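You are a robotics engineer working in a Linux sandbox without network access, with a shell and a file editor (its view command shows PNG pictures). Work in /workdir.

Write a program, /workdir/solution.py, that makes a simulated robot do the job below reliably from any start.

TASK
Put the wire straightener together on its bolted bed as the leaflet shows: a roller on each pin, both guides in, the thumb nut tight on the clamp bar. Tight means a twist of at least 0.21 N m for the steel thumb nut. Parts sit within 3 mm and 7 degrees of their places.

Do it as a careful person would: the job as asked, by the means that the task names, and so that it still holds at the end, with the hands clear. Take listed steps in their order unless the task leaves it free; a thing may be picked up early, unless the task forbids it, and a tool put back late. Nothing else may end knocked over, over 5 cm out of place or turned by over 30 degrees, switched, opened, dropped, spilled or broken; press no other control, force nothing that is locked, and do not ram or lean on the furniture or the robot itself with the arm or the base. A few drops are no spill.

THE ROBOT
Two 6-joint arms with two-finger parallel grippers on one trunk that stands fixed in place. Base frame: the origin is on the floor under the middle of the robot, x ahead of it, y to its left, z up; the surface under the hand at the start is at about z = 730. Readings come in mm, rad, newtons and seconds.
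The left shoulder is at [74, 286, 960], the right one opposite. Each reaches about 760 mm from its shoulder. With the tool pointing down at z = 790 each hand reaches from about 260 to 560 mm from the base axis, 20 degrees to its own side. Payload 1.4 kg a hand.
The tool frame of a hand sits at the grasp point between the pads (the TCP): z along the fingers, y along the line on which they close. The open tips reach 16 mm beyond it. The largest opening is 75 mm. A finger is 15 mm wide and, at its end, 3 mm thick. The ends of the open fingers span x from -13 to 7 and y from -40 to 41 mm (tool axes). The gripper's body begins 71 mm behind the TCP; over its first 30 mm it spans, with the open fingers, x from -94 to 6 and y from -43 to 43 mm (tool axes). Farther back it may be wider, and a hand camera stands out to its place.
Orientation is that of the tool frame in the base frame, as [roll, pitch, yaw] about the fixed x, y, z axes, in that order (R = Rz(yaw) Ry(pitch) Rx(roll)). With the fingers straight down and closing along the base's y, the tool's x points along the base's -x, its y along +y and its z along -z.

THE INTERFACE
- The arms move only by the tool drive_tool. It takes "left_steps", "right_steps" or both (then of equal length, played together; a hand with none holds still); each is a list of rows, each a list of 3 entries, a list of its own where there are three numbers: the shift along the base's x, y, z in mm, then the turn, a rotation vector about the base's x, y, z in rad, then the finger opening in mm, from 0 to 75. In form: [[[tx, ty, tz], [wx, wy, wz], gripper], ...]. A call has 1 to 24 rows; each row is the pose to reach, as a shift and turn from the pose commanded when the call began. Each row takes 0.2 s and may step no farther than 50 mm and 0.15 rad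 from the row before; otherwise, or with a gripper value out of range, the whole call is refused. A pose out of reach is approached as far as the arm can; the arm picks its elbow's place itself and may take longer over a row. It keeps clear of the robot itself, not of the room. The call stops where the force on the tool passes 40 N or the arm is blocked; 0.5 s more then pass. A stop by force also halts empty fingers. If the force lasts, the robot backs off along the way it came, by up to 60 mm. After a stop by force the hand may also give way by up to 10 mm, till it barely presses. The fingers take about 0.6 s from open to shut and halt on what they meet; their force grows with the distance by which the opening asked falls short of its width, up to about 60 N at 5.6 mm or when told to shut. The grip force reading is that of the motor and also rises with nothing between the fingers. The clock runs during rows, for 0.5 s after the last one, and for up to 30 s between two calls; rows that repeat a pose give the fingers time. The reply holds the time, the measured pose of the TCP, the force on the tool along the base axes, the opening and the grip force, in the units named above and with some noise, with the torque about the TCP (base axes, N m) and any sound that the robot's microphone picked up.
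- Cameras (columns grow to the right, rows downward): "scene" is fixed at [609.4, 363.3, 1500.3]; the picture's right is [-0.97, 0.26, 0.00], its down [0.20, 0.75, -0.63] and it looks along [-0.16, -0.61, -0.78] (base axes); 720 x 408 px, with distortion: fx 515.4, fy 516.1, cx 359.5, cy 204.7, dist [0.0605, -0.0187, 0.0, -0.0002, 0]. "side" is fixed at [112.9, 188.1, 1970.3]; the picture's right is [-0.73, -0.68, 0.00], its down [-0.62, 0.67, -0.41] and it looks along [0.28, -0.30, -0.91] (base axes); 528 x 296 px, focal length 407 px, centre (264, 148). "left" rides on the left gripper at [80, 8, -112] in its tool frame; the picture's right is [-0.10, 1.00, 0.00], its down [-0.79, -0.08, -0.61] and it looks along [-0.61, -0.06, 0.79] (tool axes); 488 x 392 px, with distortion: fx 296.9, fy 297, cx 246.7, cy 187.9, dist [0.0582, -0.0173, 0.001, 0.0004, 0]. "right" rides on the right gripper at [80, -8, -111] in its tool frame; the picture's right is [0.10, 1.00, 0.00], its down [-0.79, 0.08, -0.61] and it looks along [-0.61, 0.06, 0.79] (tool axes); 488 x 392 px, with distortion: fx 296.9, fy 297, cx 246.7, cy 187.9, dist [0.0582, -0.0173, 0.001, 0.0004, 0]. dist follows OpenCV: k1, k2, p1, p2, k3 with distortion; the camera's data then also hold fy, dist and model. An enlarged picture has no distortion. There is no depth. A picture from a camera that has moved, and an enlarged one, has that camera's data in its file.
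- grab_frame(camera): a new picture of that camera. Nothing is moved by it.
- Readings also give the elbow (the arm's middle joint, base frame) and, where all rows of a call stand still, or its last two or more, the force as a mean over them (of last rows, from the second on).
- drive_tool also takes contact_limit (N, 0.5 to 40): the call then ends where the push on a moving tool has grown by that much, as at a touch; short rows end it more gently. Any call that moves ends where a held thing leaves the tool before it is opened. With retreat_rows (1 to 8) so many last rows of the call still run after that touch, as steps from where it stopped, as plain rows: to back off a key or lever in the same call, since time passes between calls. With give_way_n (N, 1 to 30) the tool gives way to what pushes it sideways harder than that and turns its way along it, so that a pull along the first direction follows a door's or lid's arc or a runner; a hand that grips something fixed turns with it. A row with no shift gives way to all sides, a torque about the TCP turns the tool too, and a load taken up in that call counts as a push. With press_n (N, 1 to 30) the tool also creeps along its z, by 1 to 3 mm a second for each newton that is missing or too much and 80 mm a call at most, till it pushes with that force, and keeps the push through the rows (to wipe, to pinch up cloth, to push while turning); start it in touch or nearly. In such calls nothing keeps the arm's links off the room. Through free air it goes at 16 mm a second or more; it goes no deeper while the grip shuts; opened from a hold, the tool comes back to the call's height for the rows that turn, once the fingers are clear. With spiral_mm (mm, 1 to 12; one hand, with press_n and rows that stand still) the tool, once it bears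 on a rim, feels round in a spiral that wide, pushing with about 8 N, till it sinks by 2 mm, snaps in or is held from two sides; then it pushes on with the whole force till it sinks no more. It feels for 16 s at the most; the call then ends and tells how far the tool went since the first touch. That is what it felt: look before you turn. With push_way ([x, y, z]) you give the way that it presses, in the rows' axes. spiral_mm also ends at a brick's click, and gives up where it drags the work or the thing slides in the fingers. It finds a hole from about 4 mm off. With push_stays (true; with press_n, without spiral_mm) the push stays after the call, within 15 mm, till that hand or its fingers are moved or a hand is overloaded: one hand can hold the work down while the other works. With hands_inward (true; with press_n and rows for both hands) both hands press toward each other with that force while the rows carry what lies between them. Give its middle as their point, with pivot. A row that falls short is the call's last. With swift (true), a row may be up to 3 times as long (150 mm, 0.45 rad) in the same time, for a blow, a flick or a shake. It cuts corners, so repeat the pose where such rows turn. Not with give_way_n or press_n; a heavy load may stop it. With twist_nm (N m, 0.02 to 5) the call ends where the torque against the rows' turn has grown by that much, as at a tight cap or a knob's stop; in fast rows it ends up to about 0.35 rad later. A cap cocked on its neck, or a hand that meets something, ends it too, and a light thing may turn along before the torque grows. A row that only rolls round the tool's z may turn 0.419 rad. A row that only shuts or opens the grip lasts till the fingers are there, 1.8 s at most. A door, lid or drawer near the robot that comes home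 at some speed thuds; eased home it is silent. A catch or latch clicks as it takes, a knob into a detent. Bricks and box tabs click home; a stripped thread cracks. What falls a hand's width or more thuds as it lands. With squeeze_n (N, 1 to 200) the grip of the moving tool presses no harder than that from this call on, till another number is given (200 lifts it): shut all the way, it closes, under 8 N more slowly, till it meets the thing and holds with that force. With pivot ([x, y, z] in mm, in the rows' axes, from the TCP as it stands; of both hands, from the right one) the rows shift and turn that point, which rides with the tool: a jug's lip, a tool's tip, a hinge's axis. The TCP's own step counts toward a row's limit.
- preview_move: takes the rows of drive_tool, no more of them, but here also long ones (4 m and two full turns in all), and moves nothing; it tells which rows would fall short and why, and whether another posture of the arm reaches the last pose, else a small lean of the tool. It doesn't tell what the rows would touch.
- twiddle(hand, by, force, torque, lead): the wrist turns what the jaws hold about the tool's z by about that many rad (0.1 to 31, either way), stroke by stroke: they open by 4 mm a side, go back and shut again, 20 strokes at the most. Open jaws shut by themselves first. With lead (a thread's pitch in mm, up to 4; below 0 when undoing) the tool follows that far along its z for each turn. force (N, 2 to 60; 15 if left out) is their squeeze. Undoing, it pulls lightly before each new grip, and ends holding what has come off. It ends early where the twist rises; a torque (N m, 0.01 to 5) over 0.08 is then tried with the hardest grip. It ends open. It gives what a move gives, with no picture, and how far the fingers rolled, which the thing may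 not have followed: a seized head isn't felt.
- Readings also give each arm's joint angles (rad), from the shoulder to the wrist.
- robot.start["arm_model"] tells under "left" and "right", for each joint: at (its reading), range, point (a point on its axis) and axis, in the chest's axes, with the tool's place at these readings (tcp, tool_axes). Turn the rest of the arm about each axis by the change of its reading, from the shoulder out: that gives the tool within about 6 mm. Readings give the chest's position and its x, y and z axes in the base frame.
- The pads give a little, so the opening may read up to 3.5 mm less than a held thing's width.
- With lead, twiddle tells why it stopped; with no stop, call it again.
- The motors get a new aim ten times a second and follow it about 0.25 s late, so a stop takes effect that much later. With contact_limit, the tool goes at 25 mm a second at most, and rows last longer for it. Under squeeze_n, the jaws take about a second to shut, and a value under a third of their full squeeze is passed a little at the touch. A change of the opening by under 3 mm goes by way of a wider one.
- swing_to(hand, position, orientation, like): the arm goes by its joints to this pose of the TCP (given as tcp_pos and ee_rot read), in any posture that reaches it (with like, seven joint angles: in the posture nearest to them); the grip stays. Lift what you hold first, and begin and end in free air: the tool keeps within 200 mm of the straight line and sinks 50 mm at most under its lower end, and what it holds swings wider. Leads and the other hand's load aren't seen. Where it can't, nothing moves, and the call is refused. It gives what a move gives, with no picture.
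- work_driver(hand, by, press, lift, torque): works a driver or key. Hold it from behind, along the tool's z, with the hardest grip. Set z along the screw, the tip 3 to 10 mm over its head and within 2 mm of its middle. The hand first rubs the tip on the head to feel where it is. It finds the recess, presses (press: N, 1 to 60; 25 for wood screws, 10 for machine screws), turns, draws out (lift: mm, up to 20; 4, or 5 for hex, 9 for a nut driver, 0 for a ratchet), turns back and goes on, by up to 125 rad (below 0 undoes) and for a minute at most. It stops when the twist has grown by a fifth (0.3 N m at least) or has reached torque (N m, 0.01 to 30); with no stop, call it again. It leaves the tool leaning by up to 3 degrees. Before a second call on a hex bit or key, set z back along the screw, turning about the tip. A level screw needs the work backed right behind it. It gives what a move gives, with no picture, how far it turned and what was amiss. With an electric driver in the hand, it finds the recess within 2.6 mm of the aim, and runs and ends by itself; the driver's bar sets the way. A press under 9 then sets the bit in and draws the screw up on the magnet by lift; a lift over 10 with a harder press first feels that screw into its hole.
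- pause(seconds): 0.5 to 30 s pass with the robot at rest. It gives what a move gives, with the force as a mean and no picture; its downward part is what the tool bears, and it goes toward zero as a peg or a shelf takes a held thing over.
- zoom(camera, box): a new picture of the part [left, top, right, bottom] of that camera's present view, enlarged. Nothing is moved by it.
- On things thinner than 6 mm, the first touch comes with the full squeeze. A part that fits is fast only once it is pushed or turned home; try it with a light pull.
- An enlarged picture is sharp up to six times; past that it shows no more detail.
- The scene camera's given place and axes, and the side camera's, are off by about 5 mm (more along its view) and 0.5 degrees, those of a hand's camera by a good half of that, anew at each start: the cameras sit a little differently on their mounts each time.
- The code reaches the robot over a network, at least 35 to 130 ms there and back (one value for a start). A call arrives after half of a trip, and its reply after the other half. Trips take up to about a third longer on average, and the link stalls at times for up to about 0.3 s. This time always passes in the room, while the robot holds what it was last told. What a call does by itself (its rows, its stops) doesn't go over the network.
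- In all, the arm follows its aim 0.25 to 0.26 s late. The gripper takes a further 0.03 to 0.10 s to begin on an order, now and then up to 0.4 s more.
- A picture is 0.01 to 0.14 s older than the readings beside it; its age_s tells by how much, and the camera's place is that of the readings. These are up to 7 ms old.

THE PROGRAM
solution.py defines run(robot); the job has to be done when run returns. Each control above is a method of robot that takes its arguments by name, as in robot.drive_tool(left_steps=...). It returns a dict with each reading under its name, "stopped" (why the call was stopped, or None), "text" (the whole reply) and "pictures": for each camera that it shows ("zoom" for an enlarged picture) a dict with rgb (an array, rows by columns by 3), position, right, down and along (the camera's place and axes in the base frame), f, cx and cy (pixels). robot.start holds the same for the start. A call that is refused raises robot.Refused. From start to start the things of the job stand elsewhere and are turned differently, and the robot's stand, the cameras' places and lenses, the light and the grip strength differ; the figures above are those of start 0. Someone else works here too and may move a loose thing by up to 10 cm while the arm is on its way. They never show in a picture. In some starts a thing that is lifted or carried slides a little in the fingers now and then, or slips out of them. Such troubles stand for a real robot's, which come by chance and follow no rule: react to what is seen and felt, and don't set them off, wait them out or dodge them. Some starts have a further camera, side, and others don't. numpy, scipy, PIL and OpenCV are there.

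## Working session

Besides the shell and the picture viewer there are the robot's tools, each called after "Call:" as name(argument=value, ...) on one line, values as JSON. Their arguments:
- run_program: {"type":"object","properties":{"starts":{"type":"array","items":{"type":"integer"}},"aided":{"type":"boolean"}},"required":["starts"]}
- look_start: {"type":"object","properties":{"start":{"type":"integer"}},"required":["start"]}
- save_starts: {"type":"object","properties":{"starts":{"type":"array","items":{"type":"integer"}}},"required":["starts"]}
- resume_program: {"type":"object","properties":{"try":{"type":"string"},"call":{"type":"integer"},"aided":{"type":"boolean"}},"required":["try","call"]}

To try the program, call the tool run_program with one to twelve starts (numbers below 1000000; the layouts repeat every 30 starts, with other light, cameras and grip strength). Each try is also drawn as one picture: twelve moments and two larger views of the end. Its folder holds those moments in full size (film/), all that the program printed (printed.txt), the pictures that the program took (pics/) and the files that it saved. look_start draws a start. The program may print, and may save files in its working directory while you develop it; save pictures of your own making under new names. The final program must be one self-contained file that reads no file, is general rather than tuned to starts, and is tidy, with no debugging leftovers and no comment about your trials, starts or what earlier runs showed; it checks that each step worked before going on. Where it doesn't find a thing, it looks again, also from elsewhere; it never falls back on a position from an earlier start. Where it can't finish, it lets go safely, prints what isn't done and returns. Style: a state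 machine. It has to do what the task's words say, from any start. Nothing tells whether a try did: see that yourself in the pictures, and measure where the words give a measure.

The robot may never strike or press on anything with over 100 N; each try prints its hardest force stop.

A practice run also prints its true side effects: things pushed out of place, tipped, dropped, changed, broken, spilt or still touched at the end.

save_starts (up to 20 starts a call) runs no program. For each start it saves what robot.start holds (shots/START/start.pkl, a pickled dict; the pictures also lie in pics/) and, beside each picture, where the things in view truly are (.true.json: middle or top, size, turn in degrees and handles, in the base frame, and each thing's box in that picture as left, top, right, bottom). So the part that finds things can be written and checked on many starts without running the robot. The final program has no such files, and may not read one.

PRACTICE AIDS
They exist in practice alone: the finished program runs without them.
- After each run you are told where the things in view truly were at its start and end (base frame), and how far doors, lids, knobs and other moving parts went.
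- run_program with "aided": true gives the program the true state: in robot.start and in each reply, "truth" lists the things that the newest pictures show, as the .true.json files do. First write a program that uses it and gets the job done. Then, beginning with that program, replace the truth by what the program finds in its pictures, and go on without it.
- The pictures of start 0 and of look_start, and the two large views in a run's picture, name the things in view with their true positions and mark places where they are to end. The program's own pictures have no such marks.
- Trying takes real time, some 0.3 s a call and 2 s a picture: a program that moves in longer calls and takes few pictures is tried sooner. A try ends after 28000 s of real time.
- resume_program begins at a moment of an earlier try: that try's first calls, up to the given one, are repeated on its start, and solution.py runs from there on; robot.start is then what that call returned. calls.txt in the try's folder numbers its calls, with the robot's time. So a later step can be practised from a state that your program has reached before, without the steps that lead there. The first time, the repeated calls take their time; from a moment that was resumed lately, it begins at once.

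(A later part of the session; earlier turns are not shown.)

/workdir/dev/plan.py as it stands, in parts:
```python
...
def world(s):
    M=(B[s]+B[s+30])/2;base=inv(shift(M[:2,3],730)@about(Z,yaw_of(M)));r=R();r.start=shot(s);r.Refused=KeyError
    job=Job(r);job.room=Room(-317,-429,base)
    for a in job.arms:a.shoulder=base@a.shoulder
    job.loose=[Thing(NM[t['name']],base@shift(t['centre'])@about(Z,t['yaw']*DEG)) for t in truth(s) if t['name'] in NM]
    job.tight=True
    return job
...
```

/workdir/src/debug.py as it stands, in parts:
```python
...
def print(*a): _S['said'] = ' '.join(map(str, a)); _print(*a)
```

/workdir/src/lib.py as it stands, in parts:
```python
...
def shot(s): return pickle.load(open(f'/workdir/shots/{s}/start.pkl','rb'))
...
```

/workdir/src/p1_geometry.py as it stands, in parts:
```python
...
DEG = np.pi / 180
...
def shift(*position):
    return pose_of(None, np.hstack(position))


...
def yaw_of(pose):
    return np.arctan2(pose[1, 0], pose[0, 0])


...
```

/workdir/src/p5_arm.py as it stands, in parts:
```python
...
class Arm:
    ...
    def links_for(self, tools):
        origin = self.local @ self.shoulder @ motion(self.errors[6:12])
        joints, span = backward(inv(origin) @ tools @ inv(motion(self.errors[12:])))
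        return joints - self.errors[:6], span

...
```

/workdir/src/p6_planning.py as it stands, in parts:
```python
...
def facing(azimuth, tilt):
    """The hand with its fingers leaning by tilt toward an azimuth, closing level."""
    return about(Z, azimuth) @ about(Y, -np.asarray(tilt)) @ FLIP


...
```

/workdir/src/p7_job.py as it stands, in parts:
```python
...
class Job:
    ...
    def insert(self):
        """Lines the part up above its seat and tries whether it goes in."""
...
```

```bash
cd /workdir; for s in 1 4; do echo == $s; grep -n -m1 "LOWER_BLOCK" runs/020_start$s/log.txt; n=$(grep -n -m1 "LOWER_BLOCK" runs/020_start$s/log.txt | cut -d: -f1); sed -n "$((n-3)),$((n+32))p" runs/020_start$s/log.txt | cut -c1-200; done; grep -h "DEPTH block" runs/0{17,18,19,20}*/log.txt | awk '{for(i=1;i<=NF;i++) if($i=="seen" && $(i+1)>1) print}' | cut -c14-150
```

```text
== 1
63:  58   94.8 LOWER_BLOCK cpu 18
  56   92.8   glide l (3.3 1.2 57.7 yaw 90 lean 21.1) miss [0.6 -0.4 1.4 | -0.0 -0.1 0.0] F [-3.4  2.8 -3.8] gap 44.3
  58   94.8   camera pic 59 wide False sup 0.70 shown 0.40 [0.7 -0.3 1.8 | -0.1 -0.1 0.1] sd [0.4 0.2 0.3 | 0.1 0.1 0.1]
  58   94.8   DEPTH block try 1 aim [ 0.9 -0.7] seen 4.2 [0.4 0.2] kin 6.0 truth [ 0.3  0.7 30. ] yaw -90 tilt 1
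  58   94.8 LOWER_BLOCK cpu 18
  59   98.0 RELEASE cpu 18
  60  100.0   fingers 50.00737591438474 -> 50.1 0.1 N, hand moved [-0.1 -0.1 0.1 | -0.1 -0.0 -0.0]
  61  100.9   glide l (2.2 -14.3 58.6 yaw 90 lean 14.7) miss [5.6 -4.7 4.1 | -0.9 -1.1 -0.0] F [ 0.1  0.2 -1.1] gap 50.1
  62  102.5   glide l (2.2 -14.3 87.8 yaw 90 lean 14.7) miss [0.5 -0.8 -0.2 | -0.3 -0.3 -0.1] F [ 1.5 -2.8 -0.9] gap 50.1
  62  102.5 CHECK cpu 18
  63  102.5   camera pic 64 wide False sup 0.69 shown 0.43 [0.7 -0.5 0.5 | -0.1 -0.0 0.0] sd [0.6 0.4 0.4 | 0.2 0.2 0.1]
  64  102.5   SEAT block pic 65 sup 0.64 shown 0.75 [0.2 -10.7 6.8 | -5.2 -0.1 0.5] ev 38 False truth [  0.2 -12.3  23. ] yaw -90 tilt 6
  65  105.2   travel l (-19.3 54.6 117.4 yaw 112 lean 25.0) miss [-1.5 1.2 -1.3 | -0.0 -0.0 0.1] F [ 2.8 -1.7 -1.3] gap 74.9
  66  105.2   camera pic 67 wide False sup 0.73 shown 0.63 [-0.8 -0.1 0.0 | -0.1 -0.1 -0.0] sd [0.7 0.5 0.7 | 0.2 0.2 0.1]
  67  105.2   SEAT block pic 68 sup 0.44 shown 0.81 [0.1 -3.3 4.0 | -3.1 -0.9 1.3] ev 23 False truth [  0.2 -12.3  23. ] yaw -90 tilt 6
  68  109.3   travel l (-55.5 8.1 117.4 yaw 172 lean 25.0) miss [-1.0 -0.3 2.2 | -0.3 0.1 -0.2] F [-0.5  1.3  0.9] gap 74.9
  69  109.3   camera pic 70 wide False sup 0.71 shown 0.81 [-0.8 0.2 0.8 | -0.0 0.0 -0.1] sd [0.5 0.9 0.6 | 0.2 0.2 0.1]
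  70  109.3   SEAT block pic 71 sup 0.41 shown 0.79 [-1.2 -1.0 4.7 | -5.5 0.2 0.6] ev 24 False truth [  0.2 -12.3  23. ] yaw -90 tilt 6
  70  109.3 CHOOSE cpu 19
  70  109.3   PLAN slide block left cost 4.4 width 44 pick (3.1 -16.1 48.8 yaw 90 lean 25.0) place (2.9 -7.5 49.4 yaw 90 lean 19.8) seat
  70  109.3 APPROACH cpu 19
  71  114.3   travel l (3.0 1.9 87.4 yaw 90 lean 25.0) miss [2.2 -0.1 0.6 | 0.1 -0.0 0.4] F [-2.5  0.7  0.5] gap 52.1
  72  114.3   locate slide block pic 73 score 0.73 [-0.3 -1.0 -3.2 | -0.2 0.7 -0.6] (2.8 -11.8 21.5 yaw -90 lean 5.4)
  72  114.3    truth [  0.2 -12.3  23. ] yaw -90 tilt 6
  72  114.3 GRASP cpu 19
  73  116.1   glide l (3.0 -17.1 57.4 yaw 90 lean 25.2) miss [-0.7 -0.6 0.2 | 0.0 -0.5 -0.4] F [-1.3  1.5  1.2] gap 52.1
  74  116.1   locate slide block pic 75 score 0.71 [-0.9 -1.2 0.4 | -0.1 -0.1 0.1] (1.9 -13.0 21.9 yaw -90 lean 5.5)
  75  117.4   glide l (2.0 -18.3 53.7 yaw 90 lean 25.0) miss [0.0 -0.2 1.0 | -0.1 -0.1 0.0] F [-0.3  0.9  1.5] gap 52.1
  76  118.8   glide l (2.1 -18.3 45.9 yaw 90 lean 25.0) miss [-1.9 1.4 -2.1 | 0.2 0.3 -0.0] F [-2.5  1.6  0.7] gap 52.1
  77  119.9   glide l (2.1 -18.3 45.9 yaw 90 lean 25.0) miss [1.4 -1.3 1.3 | -0.2 -0.1 -0.1] F [-4.6  2.9  0.9] gap 52.1
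  78  121.6   fingers 0 -> 43.9 56.9 N, hand moved [-0.3 -0.2 0.0 | -0.1 0.0 0.1]
  79  122.8   STOPPED stopped in row 4 (left hand): the held thing left the tool; the commanded pose is now the measured one
  79  122.8   SETBACK Setback in GRASP: stopped in row 4 (left hand): the held thing left the tool; the commanded pose is now the measured one truth [ -0.8 -12.3  23. ] yaw -90 tilt 6
  79  122.8 RECOVER cpu 19
  80  124.2   fingers 6.1 -> 6.0 0.1 N, hand moved [1.3 -1.2 -0.2 | -0.3 -0.3 -0.2]
  81  125.1   glide l (5.5 -20.2 67.0 yaw 90 lean 25.3) miss [2.9 -1.9 -3.1 | -0.3 -0.5 0.1] F [-1.2 -1.1 -1.6] gap 6.0
  82  126.5   glide l (5.5 -20.2 87.4 yaw 90 lean 25.3) miss [-0.2 0.0 0.2 | -0.0 0.1 0.0] F [-1.7  1.4 -0.8] gap 6.0
== 4
90:  82  123.6 LOWER_BLOCK cpu 15
  80  121.6   glide l (2.5 8.0 55.9 yaw 90 lean 46.1) miss [-0.1 0.8 -0.1 | -0.0 0.0 0.1] F [ 3.1 -1.  -4.4] gap 43.6
  82  123.6   camera pic 83 wide False sup 0.65 shown 0.42 [0.4 0.4 1.3 | 0.0 0.0 -0.1] sd [0.3 0.2 0.2 | 0.1 0.1 0.1]
  82  123.6   DEPTH block try 4 aim [-0.4  0.3] seen 2.6 [-0.3  0.5] kin 3.9 truth [-4.1 -5.1 32. ] yaw -90 tilt 0
  82  123.6 LOWER_BLOCK cpu 15
  83  127.0 RELEASE cpu 15
  84  128.9   TEXT left hand out of reach, approached as far as the arm can: row 1 (row 1: the arm can't take that pose from this posture; short by 0.0 mm and 0.052 rad)
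  84  128.9   fingers 50.01297982858608 -> 50.1 0.0 N, hand moved [-0.6 0.8 -2.3 | 0.2 0.0 0.2]
  85  129.9   glide l (2.8 20.4 51.9 yaw 90 lean 53.0) miss [6.2 -5.2 10.8 | 0.0 -0.2 0.2] F [ 0.   0.7 -2.3] gap 50.1
  86  131.3   glide l (2.8 20.4 85.3 yaw 90 lean 53.0) miss [3.3 -3.7 9.1 | -0.1 -0.4 0.1] F [ 4.4 -2.2 -1.4] gap 50.1
  86  131.3 CHECK cpu 15
  87  131.3   camera pic 88 wide False sup 0.65 shown 0.40 [0.5 0.2 1.4 | -0.0 -0.1 -0.1] sd [0.5 0.4 0.4 | 0.1 0.1 0.1]
  88  131.3   SEAT block pic 89 sup 0.35 shown 0.81 [0.8 1.3 5.2 | -1.4 -1.2 2.1] ev 7 False truth [-4.   4.9 23. ] yaw -90 tilt 6
  89  134.6   travel l (-19.2 54.6 117.4 yaw 112 lean 25.0) miss [5.6 -6.7 5.4 | -0.9 0.2 1.2] F [-4.2  3.2 -0.9] gap 74.9
  90  134.6   camera pic 91 wide False sup 0.69 shown 0.62 [0.3 0.0 1.1 | -0.3 -0.4 -0.2] sd [0.7 0.5 0.8 | 0.2 0.2 0.1]
  91  134.6   SEAT block pic 92 sup 0.42 shown 0.81 [-1.4 -1.3 5.6 | 5.1 0.9 -0.1] ev 14 False truth [-4.   4.9 23. ] yaw -90 tilt 6
  92  138.9   travel l (-55.5 8.2 117.4 yaw 172 lean 25.0) miss [5.6 -8.1 8.9 | -3.8 0.8 0.2] F [-1.6  2.2 -1.4] gap 74.9
  93  138.9   camera pic 94 wide False sup 0.69 shown 0.80 [-0.7 -0.0 -0.6 | -0.1 0.1 -0.3] sd [0.5 0.9 0.6 | 0.2 0.2 0.1]
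  94  138.9   SEAT block pic 95 sup 0.42 shown 0.74 [0.6 2.3 2.7 | 6.3 -0.9 0.6] ev 25 False truth [-4.   4.9 23. ] yaw -90 tilt 6
  94  138.9 SHOVE cpu 16
  95  144.2   travel l (2.8 22.0 86.2 yaw 90 lean 45.0) miss [2.2 -3.6 5.2 | 1.6 -2.4 0.2] F [ 2.  -1.   0.7] gap 50.4
  96  146.2   glide l (2.8 22.0 54.7 yaw 90 lean 45.0) miss [3.3 0.4 3.5 | 0.7 -1.4 0.4] F [-0.6 -0.7  1.5] gap 50.4
  97  146.2   camera pic 98 wide False sup 0.65 shown 0.56 [0.6 -0.6 1.6 | -0.0 -0.0 -0.1] sd [0.3 0.2 0.3 | 0.1 0.1 0.1]
  98  148.4   glide l (2.8 22.0 48.7 yaw 90 lean 45.0) miss [4.4 -2.9 4.0 | -0.3 -1.1 -0.1] F [-2.4  0.4  0.4] gap 50.4
 100  151.5   fingers 0 -> 43.9 15.7 N, hand moved [0.9 -1.7 0.4 | -0.8 -0.2 -0.3]
 102  155.4   fingers 50.0 -> 50.0 0.0 N, hand moved [-1.4 -2.1 -0.0 | -0.2 0.2 -0.3]
 103  156.6   glide l (1.6 10.4 51.7 yaw 91 lean 44.1) miss [0.1 0.1 -0.8 | 0.0 -0.1 0.0] F [-2.2  1.2 -0.2] gap 50.5
 104  158.2   glide l (1.6 10.4 86.5 yaw 91 lean 44.1) miss [-0.9 0.3 -3.8 | 0.4 0.6 -0.1] F [ 0.2 -1.  -1.9] gap 50.5
 104  158.2 CHECK cpu 16
 105  158.2   camera pic 106 wide False sup 0.67 shown 0.47 [-0.2 0.8 -2.2 | 0.1 0.0 0.1] sd [0.4 0.2 0.3 | 0.1 0.1 0.1]
 106  158.2   SEAT block pic 107 sup 0.68 shown 0.97 [0.3 2.2 4.2 | 5.4 0.3 0.6] ev 48 False truth [-3.1 -4.1 22. ] yaw -89 tilt 5
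 107  161.3   travel l (-19.2 54.6 117.4 yaw 112 lean 25.0) miss [-4.4 2.1 -5.1 | 0.1 1.8 -0.1] F [ 6.  -2.7 -1. ] gap 75.0
 108  161.3   camera pic 109 wide False sup 0.67 shown 0.67 [-0.3 -0.7 -0.3 | -0.0 -0.1 -0.2] sd [0.7 0.4 0.7 | 0.1 0.2 0.1]
 109  161.3   SEAT block pic 110 sup 0.69 shown 0.81 [-0.1 2.1 4.8 | 5.7 -0.3 0.8] ev 59 False truth [-3.1 -4.1 22. ] yaw -89 tilt 5
 110  165.6   travel l (-55.5 8.2 117.4 yaw 172 lean 25.0) miss [-0.4 -2.0 -3.9 | -2.7 2.1 -0.0] F [ 5.2 -4.8 -0.6] gap 75.0
 111  165.6   camera pic 112 wide False sup 0.69 shown 0.90 [-0.4 0.1 -1.0 | -0.1 0.1 -0.2] sd [0.5 0.9 0.6 | 0.2 0.2 0.1]
 112  165.6   SEAT block pic 113 sup 0.68 shown 0.80 [0.1 1.7 4.2 | 5.5 -0.4 0.8] ev 48 False truth [-3.1 -4.1 22. ] yaw -89 tilt 5
 DEPTH block try 1 aim [-0.8  0.4] seen 3.7 [0.4 1.7] kin 4.9 truth [ 3.6 -3.1 30. ] yaw -90 tilt 0
 DEPTH block try 0 aim [0. 0.] seen 7.7 [-0.2 -0.2] kin 8.0 truth [ 1.8 11.5 39. ] yaw -90 tilt 15
 DEPTH block try 0 aim [0. 0.] seen 8.8 [-0.5 -0.4] kin 8.8 truth [ 2.6 -4.1 25. ] yaw -90 tilt 0
 DEPTH block try 1 aim [ 0.9 -0.7] seen 4.2 [0.4 0.2] kin 6.0 truth [ 0.3  0.7 30. ] yaw -90 tilt 1
 DEPTH block try 1 aim [-1.  1.] seen 5.5 [0.4 1.2] kin 7.3 truth [-9.2 -4.4 28. ] yaw -90 tilt 0
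 DEPTH block try 0 aim [0. 0.] seen 5.1 [0.3 0.4] kin 5.3 truth [ 3.4  7.  29. ] yaw -90 tilt 1
 DEPTH block try 4 aim [-0.4  0.3] seen 2.6 [-0.3  0.5] kin 3.9 truth [-4.1 -5.1 32. ] yaw -90 tilt 0
 DEPTH block try 0 aim [0. 0.] seen 5.8 [-0.   1.1] kin 5.6 truth [10.9 -0.9 28. ] yaw -90 tilt 0
```

```bash
cd /workdir; sed -n 82,86p runs/020_start4/calls.txt | cut -c1-300; grep ERRORS runs/020_start4/log.txt; cat > /tmp/t.py <<'EOF'
import sys;sys.path.insert(0,'/workdir/dev')
from plan import *
job=world(4);a=job.arms[0]
for lean in (39,46,53):
    T=shift(2.8,20,46)@facing(-90*DEG,lean*DEG);print(yaw_of(T)/DEG,a.links_for(T)[0]/DEG,a.links_for(T)[1])
print(shot(4)['arm_model']['left'])
for s in range(20):
    job=world(s);print(s,'yaw',round(yaw_of(job.room.base)/DEG),[a.shoulder[:2,3].round() for a in job.arms])
EOF
python3 /tmp/t.py; cat runs/020_start4/printed.txt | head
```

```text
82 123.7 s grab_frame
83 127.0 s drive_tool
84 128.9 s drive_tool
85 129.9 s drive_tool
86 131.3 s drive_tool
  25   47.1   ERRORS left [ 0.4 -0.1  0.3 -1.4 -0.4  1.8] [-0.6  4.1  0. ]
  25   47.1   ERRORS right [ 0.2 -0.   0.2  2.4 -0.5 -2.1] [16.8  6.1 -0.2]
90.00000000000001 [-30.41  69.08  46.79  41.77 -32.82  52.8 ] 494.95065976001314
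90.00000000000001 [-28.69  65.41  56.95  31.11 -39.07  51.63] 480.0231397215438
90.00000000000001 [-27.03  63.33  64.78  20.69 -45.28  49.56] 465.9496348161766
{'at': [0.8882, 0.53669, 0.0, 1.19293, 1.40412, 1.56294, 0.8786], 'range': [[-2.58309, 3.01942], [-1.53589, 2.05949], [0.0, 0.0], [0.03491, 3.05433], [-1.53589, 1.53589], [0.03491, 3.10669], [-2.05949, 2.05949]], 'point': [[60.0, 300.0, -40.9], [72.6, 284.5, 0.0], [72.6, 284.5, 0.0], [157.8, 179.7, 226.9], [316.4, -15.3, 247.4], [341.7, -46.4, 173.7], [316.7, -16.2, 138.1]], 'axis': [[0.0, 0.0, -1.0], [0.7759, 0.6309, 0.0], [0.0, 0.0, 0.0], [0.7759, 0.6309, 0.0], [0.7759, 0.6309, 0.0], [0.6308, -0.7759, 0.0079], [0.0011, 0.0111, 0.9999]], 'slides': [False, False, False, False, False, False, False], 'tcp': [272.6, -17.2, 7.1], 'tool_axes': [[-1.0, 0.0096, 0.001], [0.0096, 0.9999, -0.0111], [-0.0011, -0.0111, -0.9999]]}
0 yaw 0 [array([-459.,  318.]), array([-458., -282.])]
1 yaw 0 [array([-406.,  330.]), array([-408., -270.])]
2 yaw 0 [array([-457.,  323.]), array([-456., -277.])]
3 yaw 0 [array([-456.,  321.]), array([-456., -279.])]
4 yaw 0 [array([-463.,  366.]), array([-465., -234.])]
5 yaw 0 [array([-502.,  320.]), array([-504., -280.])]
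6 yaw 0 [array([-516.,  327.]), array([-515., -273.])]
7 yaw 0 [array([-510.,  325.]), array([-514., -275.])]
8 yaw 0 [array([-465.,  369.]), array([-465., -231.])]
9 yaw -46 [array([-219.,  289.]), array([-648., -131.])]
10 yaw 0 [array([-408.,  320.]), array([-408., -280.])]
11 yaw 0 [array([-414.,  328.]), array([-415., -272.])]
12 yaw 0 [array([-469.,  316.]), array([-469., -284.])]
13 yaw 0 [array([-505.,  318.]), array([-504., -282.])]
14 yaw 0 [array([-514.,  325.]), array([-514., -275.])]
15 yaw 0 [array([-503.,  320.]), array([-500., -280.])]
16 yaw 0 [array([-511.,  370.]), array([-509., -230.])]
17 yaw 0 [array([-460.,  380.]), array([-462., -220.])]
18 yaw 0 [array([-509.,  330.]), array([-510., -270.])]
19 yaw 0 [array([-418.,  331.]), array([-419., -269.])]
Setback in INSERT: the thumb nut's place is out of this hand's reach
Setback in INSERT: the roller does not go in
Setback in INSERT: the roller does not go in
Setback in CARRY: the roller slipped out
Setback in INSERT: the roller does not go in
```

```bash
cd /workdir; for s in 0 2 4 12; do echo == $s; grep " NUT " runs/020_start$s/log.txt | grep -v fit | tail -9 | sed -E 's/ +/ /g' | cut -d' ' -f5- | cut -c1-130; done;  echo == 5; grep -E " NUT " runs/020_start5/log.txt | sed -E 's/ +/ /g' | cut -d' ' -f4- | cut -c1-130 | sed -n 14,44p
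```

```text
== 0
24..-3 z 46.1 Mz 0.08 [1.3 0.3 0.7 | -0.1 -0.7 0.7] gap 28.4 truth [38.6 -4. 46. ] yaw 42 tilt 0
-3..-29 z 46.0 Mz 0.09 [-0.0 1.1 -0.2 | -0.5 -0.6 0.7] gap 28.4 truth [38.6 -4. 46. ] yaw 16 tilt 0
-29..-55 z 45.9 Mz 0.10 [-0.3 1.1 0.8 | -0.5 0.2 1.1] gap 28.4 truth [38.6 -4. 46. ] yaw -10 tilt 0
50..24 z 46.1 Mz 0.05 [-0.1 1.4 0.3 | -0.0 -0.0 1.1] gap 29.1 truth [38.6 -4. 46. ] yaw -34 tilt 0
24..-3 z 46.0 Mz 0.07 [0.4 0.6 0.7 | -0.3 0.1 1.1] gap 29.1 truth [38.6 -4. 46. ] yaw -60 tilt 0
-3..-29 z 45.9 Mz 0.05 [-0.4 0.2 0.2 | -0.5 0.4 1.1] gap 29.1 truth [38.6 -4. 46. ] yaw -87 tilt 0
-29..-55 z 45.8 Mz 0.07 [-0.9 1.1 1.2 | -0.4 0.8 1.3] gap 29.1 truth [38.6 -4. 46. ] yaw -113 tilt 0
50..24 z 45.6 Mz 0.13 [-0.1 1.0 1.1 | 0.3 -0.4 1.2] gap 28.1 truth [38.6 -4. 45. ] yaw -138 tilt 0
24..-3 z 45.5 Mz 0.60 [-0.2 1.1 1.0 | -0.6 -0.6 3.1] gap 28.2 truth [38.6 -4. 45. ] yaw -162 tilt 0
== 2
28..0 z 45.7 Mz 0.06 [1.7 1.2 1.4 | 0.4 -1.2 0.3] gap 28.8 truth [38.4 6.9 46. ] yaw -95 tilt 0
0..-28 z 45.6 Mz 0.08 [1.8 -0.1 0.6 | 0.0 -1.0 0.7] gap 28.8 truth [38.4 6.9 46. ] yaw -123 tilt 0
-28..-55 z 45.5 Mz 0.09 [0.9 0.4 0.9 | -0.2 -0.4 0.9] gap 28.8 truth [38.4 6.9 46. ] yaw -150 tilt 0
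55..28 z 45.7 Mz 0.05 [0.6 1.1 3.2 | 0.1 -0.5 0.7] gap 28.7 truth [38.4 6.9 46. ] yaw -176 tilt 0
28..0 z 45.6 Mz 0.09 [0.6 0.5 3.3 | 0.2 -1.1 0.5] gap 28.7 truth [38.4 6.9 46. ] yaw 157 tilt 0
0..-28 z 45.5 Mz 0.08 [0.7 -0.2 2.7 | -0.4 -0.8 0.5] gap 28.6 truth [38.4 6.9 46. ] yaw 129 tilt 0
-28..-55 z 45.4 Mz 0.10 [0.8 -0.4 3.3 | -0.7 -0.7 0.7] gap 28.6 truth [38.4 6.9 45. ] yaw 102 tilt 0
55..28 z 45.5 Mz 0.32 [-0.1 -1.4 0.2 | -0.2 -0.5 1.2] gap 28.4 truth [38.4 6.9 45. ] yaw 77 tilt 0
28..0 z 45.4 Mz 0.81 [-1.2 -1.0 0.1 | -1.2 -0.5 4.0] gap 28.7 truth [38.4 6.9 45. ] yaw 58 tilt 0
== 4
-38..-65 z 46.1 Mz 0.08 [-0.6 0.7 0.4 | -0.0 0.7 0.8] gap 28.9 truth [31.9 -6.2 46. ] yaw 54 tilt 0
70..43 z 46.3 Mz 0.07 [-0.1 -0.0 0.4 | -0.1 -0.1 1.0] gap 28.0 truth [31.9 -6.2 46. ] yaw 28 tilt 0
43..16 z 46.2 Mz 0.08 [0.3 0.1 0.6 | 0.1 -0.4 0.6] gap 28.0 truth [31.9 -6.2 46. ] yaw -0 tilt 0
16..-11 z 46.1 Mz 0.07 [0.7 0.1 -0.1 | 0.0 -0.4 0.5] gap 28.4 truth [31.9 -6.2 46. ] yaw -27 tilt 0
-11..-38 z 46.0 Mz 0.10 [0.0 -0.1 -0.6 | -0.0 0.0 1.0] gap 28.4 truth [31.9 -6.2 46. ] yaw -54 tilt 0
-38..-65 z 45.9 Mz 0.11 [0.4 -0.2 -0.2 | -0.4 0.0 0.6] gap 28.4 truth [31.9 -6.2 46. ] yaw -81 tilt 0
70..43 z 45.5 Mz 0.15 [-0.6 0.0 -1.0 | -0.3 0.0 1.2] gap 28.7 truth [31.9 -6.2 45. ] yaw -107 tilt 0
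43..16 z 45.4 Mz 0.40 [-0.1 0.5 -1.2 | -0.2 -0.1 2.5] gap 28.7 truth [31.9 -6.2 45. ] yaw -133 tilt 0
16..-11 z 45.3 Mz 0.77 [3.4 1.6 -0.9 | -0.5 -0.8 4.3] gap 28.2 truth [31.9 -6.2 45. ] yaw -143 tilt 0
== 12
28..0 z 46.0 Mz 0.05 [-0.6 0.0 1.6 | -0.3 -0.4 0.3] gap 28.4 truth [25.8 -5.5 46. ] yaw -39 tilt 0
0..-28 z 46.0 Mz 0.08 [-1.0 -0.5 1.2 | -0.5 -0.2 1.0] gap 28.4 truth [25.8 -5.5 46. ] yaw -66 tilt 0
-28..-55 z 45.9 Mz 0.10 [-1.8 0.5 1.4 | -0.5 0.1 1.2] gap 28.6 truth [25.8 -5.5 46. ] yaw -94 tilt 0
55..28 z 45.7 Mz 0.09 [-0.2 -0.1 -0.1 | -0.1 -0.2 0.5] gap 28.9 truth [25.8 -5.5 46. ] yaw -120 tilt 0
28..0 z 45.6 Mz 0.06 [-0.6 -0.2 -0.2 | -0.1 -0.4 0.4] gap 28.9 truth [25.8 -5.5 46. ] yaw -148 tilt 0
0..-28 z 45.5 Mz 0.09 [-1.2 0.0 -0.4 | -0.3 0.0 0.6] gap 28.9 truth [25.8 -5.5 46. ] yaw -175 tilt 0
-28..-55 z 45.4 Mz 0.09 [-1.7 0.2 -0.6 | -0.2 0.6 0.9] gap 28.9 truth [25.8 -5.5 45. ] yaw 158 tilt 0
55..28 z 45.3 Mz 0.47 [-0.4 -0.2 -0.3 | -0.3 -0.7 2.4] gap 28.0 truth [25.8 -5.5 45. ] yaw 135 tilt 0
28..0 z 45.2 Mz 0.96 [1.0 1.1 0.2 | -1.1 -0.9 5.1] gap 28.9 truth [25.8 -5.5 45. ] yaw 120 tilt 0
== 5
fit NUT pic 171 sup 0.73 shown 1.00 [0.2 -0.9 -0.1 | -0.4 0.2 0.0] sd [0.1 0.2 0.1 | 0.1 0.1 1.0]
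NUT 50..-50 z 49.8 Mz 0.14 [-0.4 0.7 0.1 | -0.2 0.6 1.4] gap 28.3 truth [45.9 -2. 49. ] yaw 179 tilt 0
NUT 50..-50 z 49.4 Mz 0.06 [-1.2 1.2 -0.4 | -0.5 0.8 1.1] gap 28.0 truth [45.9 -2. 49. ] yaw 81 tilt 0
NUT 50..-50 z 49.1 Mz 0.12 [-0.2 0.7 -0.0 | -0.5 0.5 1.2] gap 28.6 truth [45.9 -2. 49. ] yaw -16 tilt 0
fit NUT pic 185 sup 0.70 shown 1.00 [-0.0 -1.3 0.1 | -0.6 0.1 -0.0] sd [0.1 0.2 0.1 | 0.1 0.1 1.0]
NUT 50..-50 z 48.8 Mz 0.09 [-1.0 1.3 -0.3 | -0.3 0.4 1.7] gap 28.6 truth [45.9 -2. 48. ] yaw -114 tilt 0
NUT 50..-50 z 48.5 Mz 0.10 [-1.2 1.3 -0.3 | -0.3 0.8 1.5] gap 28.6 truth [45.9 -2. 48. ] yaw 148 tilt 0
NUT 50..-50 z 48.1 Mz 0.11 [-1.4 1.4 -1.0 | -0.3 1.2 1.3] gap 28.0 truth [45.9 -2. 48. ] yaw 52 tilt 0
fit NUT pic 199 sup 0.71 shown 1.00 [0.0 -1.0 0.0 | -0.5 0.2 0.0] sd [0.1 0.2 0.1 | 0.1 0.1 1.0]
NUT 50..-50 z 47.8 Mz 0.14 [-0.7 1.5 -0.4 | -0.4 0.0 1.2] gap 28.9 truth [45.9 -2. 47. ] yaw -47 tilt 0
NUT 50..-50 z 47.4 Mz 0.11 [-0.9 0.9 0.1 | -0.6 0.7 1.1] gap 28.9 truth [45.9 -2. 47. ] yaw -143 tilt 0
NUT 50..-50 z 47.1 Mz 0.13 [-0.8 1.2 -0.3 | -0.3 0.6 1.6] gap 28.1 truth [45.9 -2. 47. ] yaw 119 tilt 0
fit NUT pic 213 sup 0.72 shown 1.00 [-0.1 -0.5 -0.1 | -0.1 0.3 0.0] sd [0.1 0.2 0.0 | 0.1 0.1 1.0]
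NUT 50..-50 z 46.7 Mz 0.13 [-2.4 1.7 -3.2 | -0.1 1.7 1.3] gap 28.3 truth [45.9 -2. 46. ] yaw 22 tilt 0
fit NUT pic 219 sup 0.71 shown 1.00 [-0.1 -1.4 0.1 | -0.5 0.2 0.0] sd [0.1 0.2 0.1 | 0.1 0.1 1.0]
NUT 50..25 z 46.4 Mz 0.06 [1.3 1.7 4.2 | 0.3 -0.4 1.6] gap 28.6 truth [45.9 -2. 46. ] yaw -0 tilt 0
NUT 25..0 z 46.4 Mz 0.06 [1.3 1.3 4.0 | -0.3 -0.1 1.1] gap 28.6 truth [45.9 -2. 46. ] yaw -26 tilt 0
NUT 0..-25 z 46.3 Mz 0.08 [1.2 0.7 3.4 | -0.6 0.1 0.3] gap 28.6 truth [45.9 -2. 46. ] yaw -51 tilt 0
NUT -25..-50 z 46.2 Mz 0.08 [1.0 -0.3 4.1 | -1.2 0.3 0.9] gap 28.6 truth [45.9 -2. 46. ] yaw -75 tilt 0
fit NUT pic 228 sup 0.70 shown 1.00 [-0.0 -1.0 0.1 | -0.3 -0.0 -0.0] sd [0.1 0.2 0.1 | 0.1 0.1 1.0]
NUT 50..25 z 46.2 Mz 0.10 [-0.3 0.6 -1.3 | -0.2 -0.1 1.0] gap 28.9 truth [45.9 -2. 46. ] yaw -98 tilt 0
NUT 25..0 z 46.1 Mz 0.06 [-0.3 0.8 -1.0 | -0.3 0.2 0.8] gap 28.9 truth [45.9 -2. 46. ] yaw -123 tilt 0
NUT 0..-25 z 46.0 Mz 0.10 [-1.1 1.0 -1.8 | -0.3 0.8 0.9] gap 28.9 truth [45.9 -2. 46. ] yaw -148 tilt 0
NUT -25..-50 z 45.9 Mz 0.13 [-1.6 1.8 -1.7 | 0.0 1.2 1.4] gap 28.9 truth [45.9 -2. 46. ] yaw -173 tilt 0
fit NUT pic 237 sup 0.70 shown 1.00 [1.4 -0.2 1.8 | 0.0 -0.4 0.0] sd [0.1 0.2 0.1 | 0.1 0.1 1.0]
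NUT 50..-50 z 47.6 Mz 0.38 [1.0 1.8 -3.1 | 0.2 0.4 1.3] gap 28.2 truth [45.9 -2. 45. ] yaw 111 tilt 0
fit NUT pic 259 sup 0.73 shown 1.00 [0.2 -0.4 -1.8 | 0.0 -0.2 0.0] sd [0.1 0.2 0.1 | 0.1 0.1 1.0]
NUT 50..25 z 45.4 Mz 0.71 [1.8 1.5 -0.8 | -0.3 -2.4 3.0] gap 28.0 truth [45.9 -2. 45. ] yaw 102 tilt 0
NUT 25..0 z 45.3 Mz 0.39 [-1.8 -0.2 -0.6 | 0.1 -0.4 2.0] gap 28.1 truth [45.9 -2. 45. ] yaw 102 tilt 0
NUT 0..-25 z 45.3 Mz 0.60 [-7.1 -0.1 -1.8 | -0.3 1.8 3.3] gap 28.6 truth [45.9 -2. 45. ] yaw 101 tilt 0
NUT -25..-50 z 45.2 Mz 0.61 [-1.6 1.7 -1.1 | 0.6 1.2 3.2] gap 29.0 truth [45.9 -2. 45. ] yaw 101 tilt 0
```

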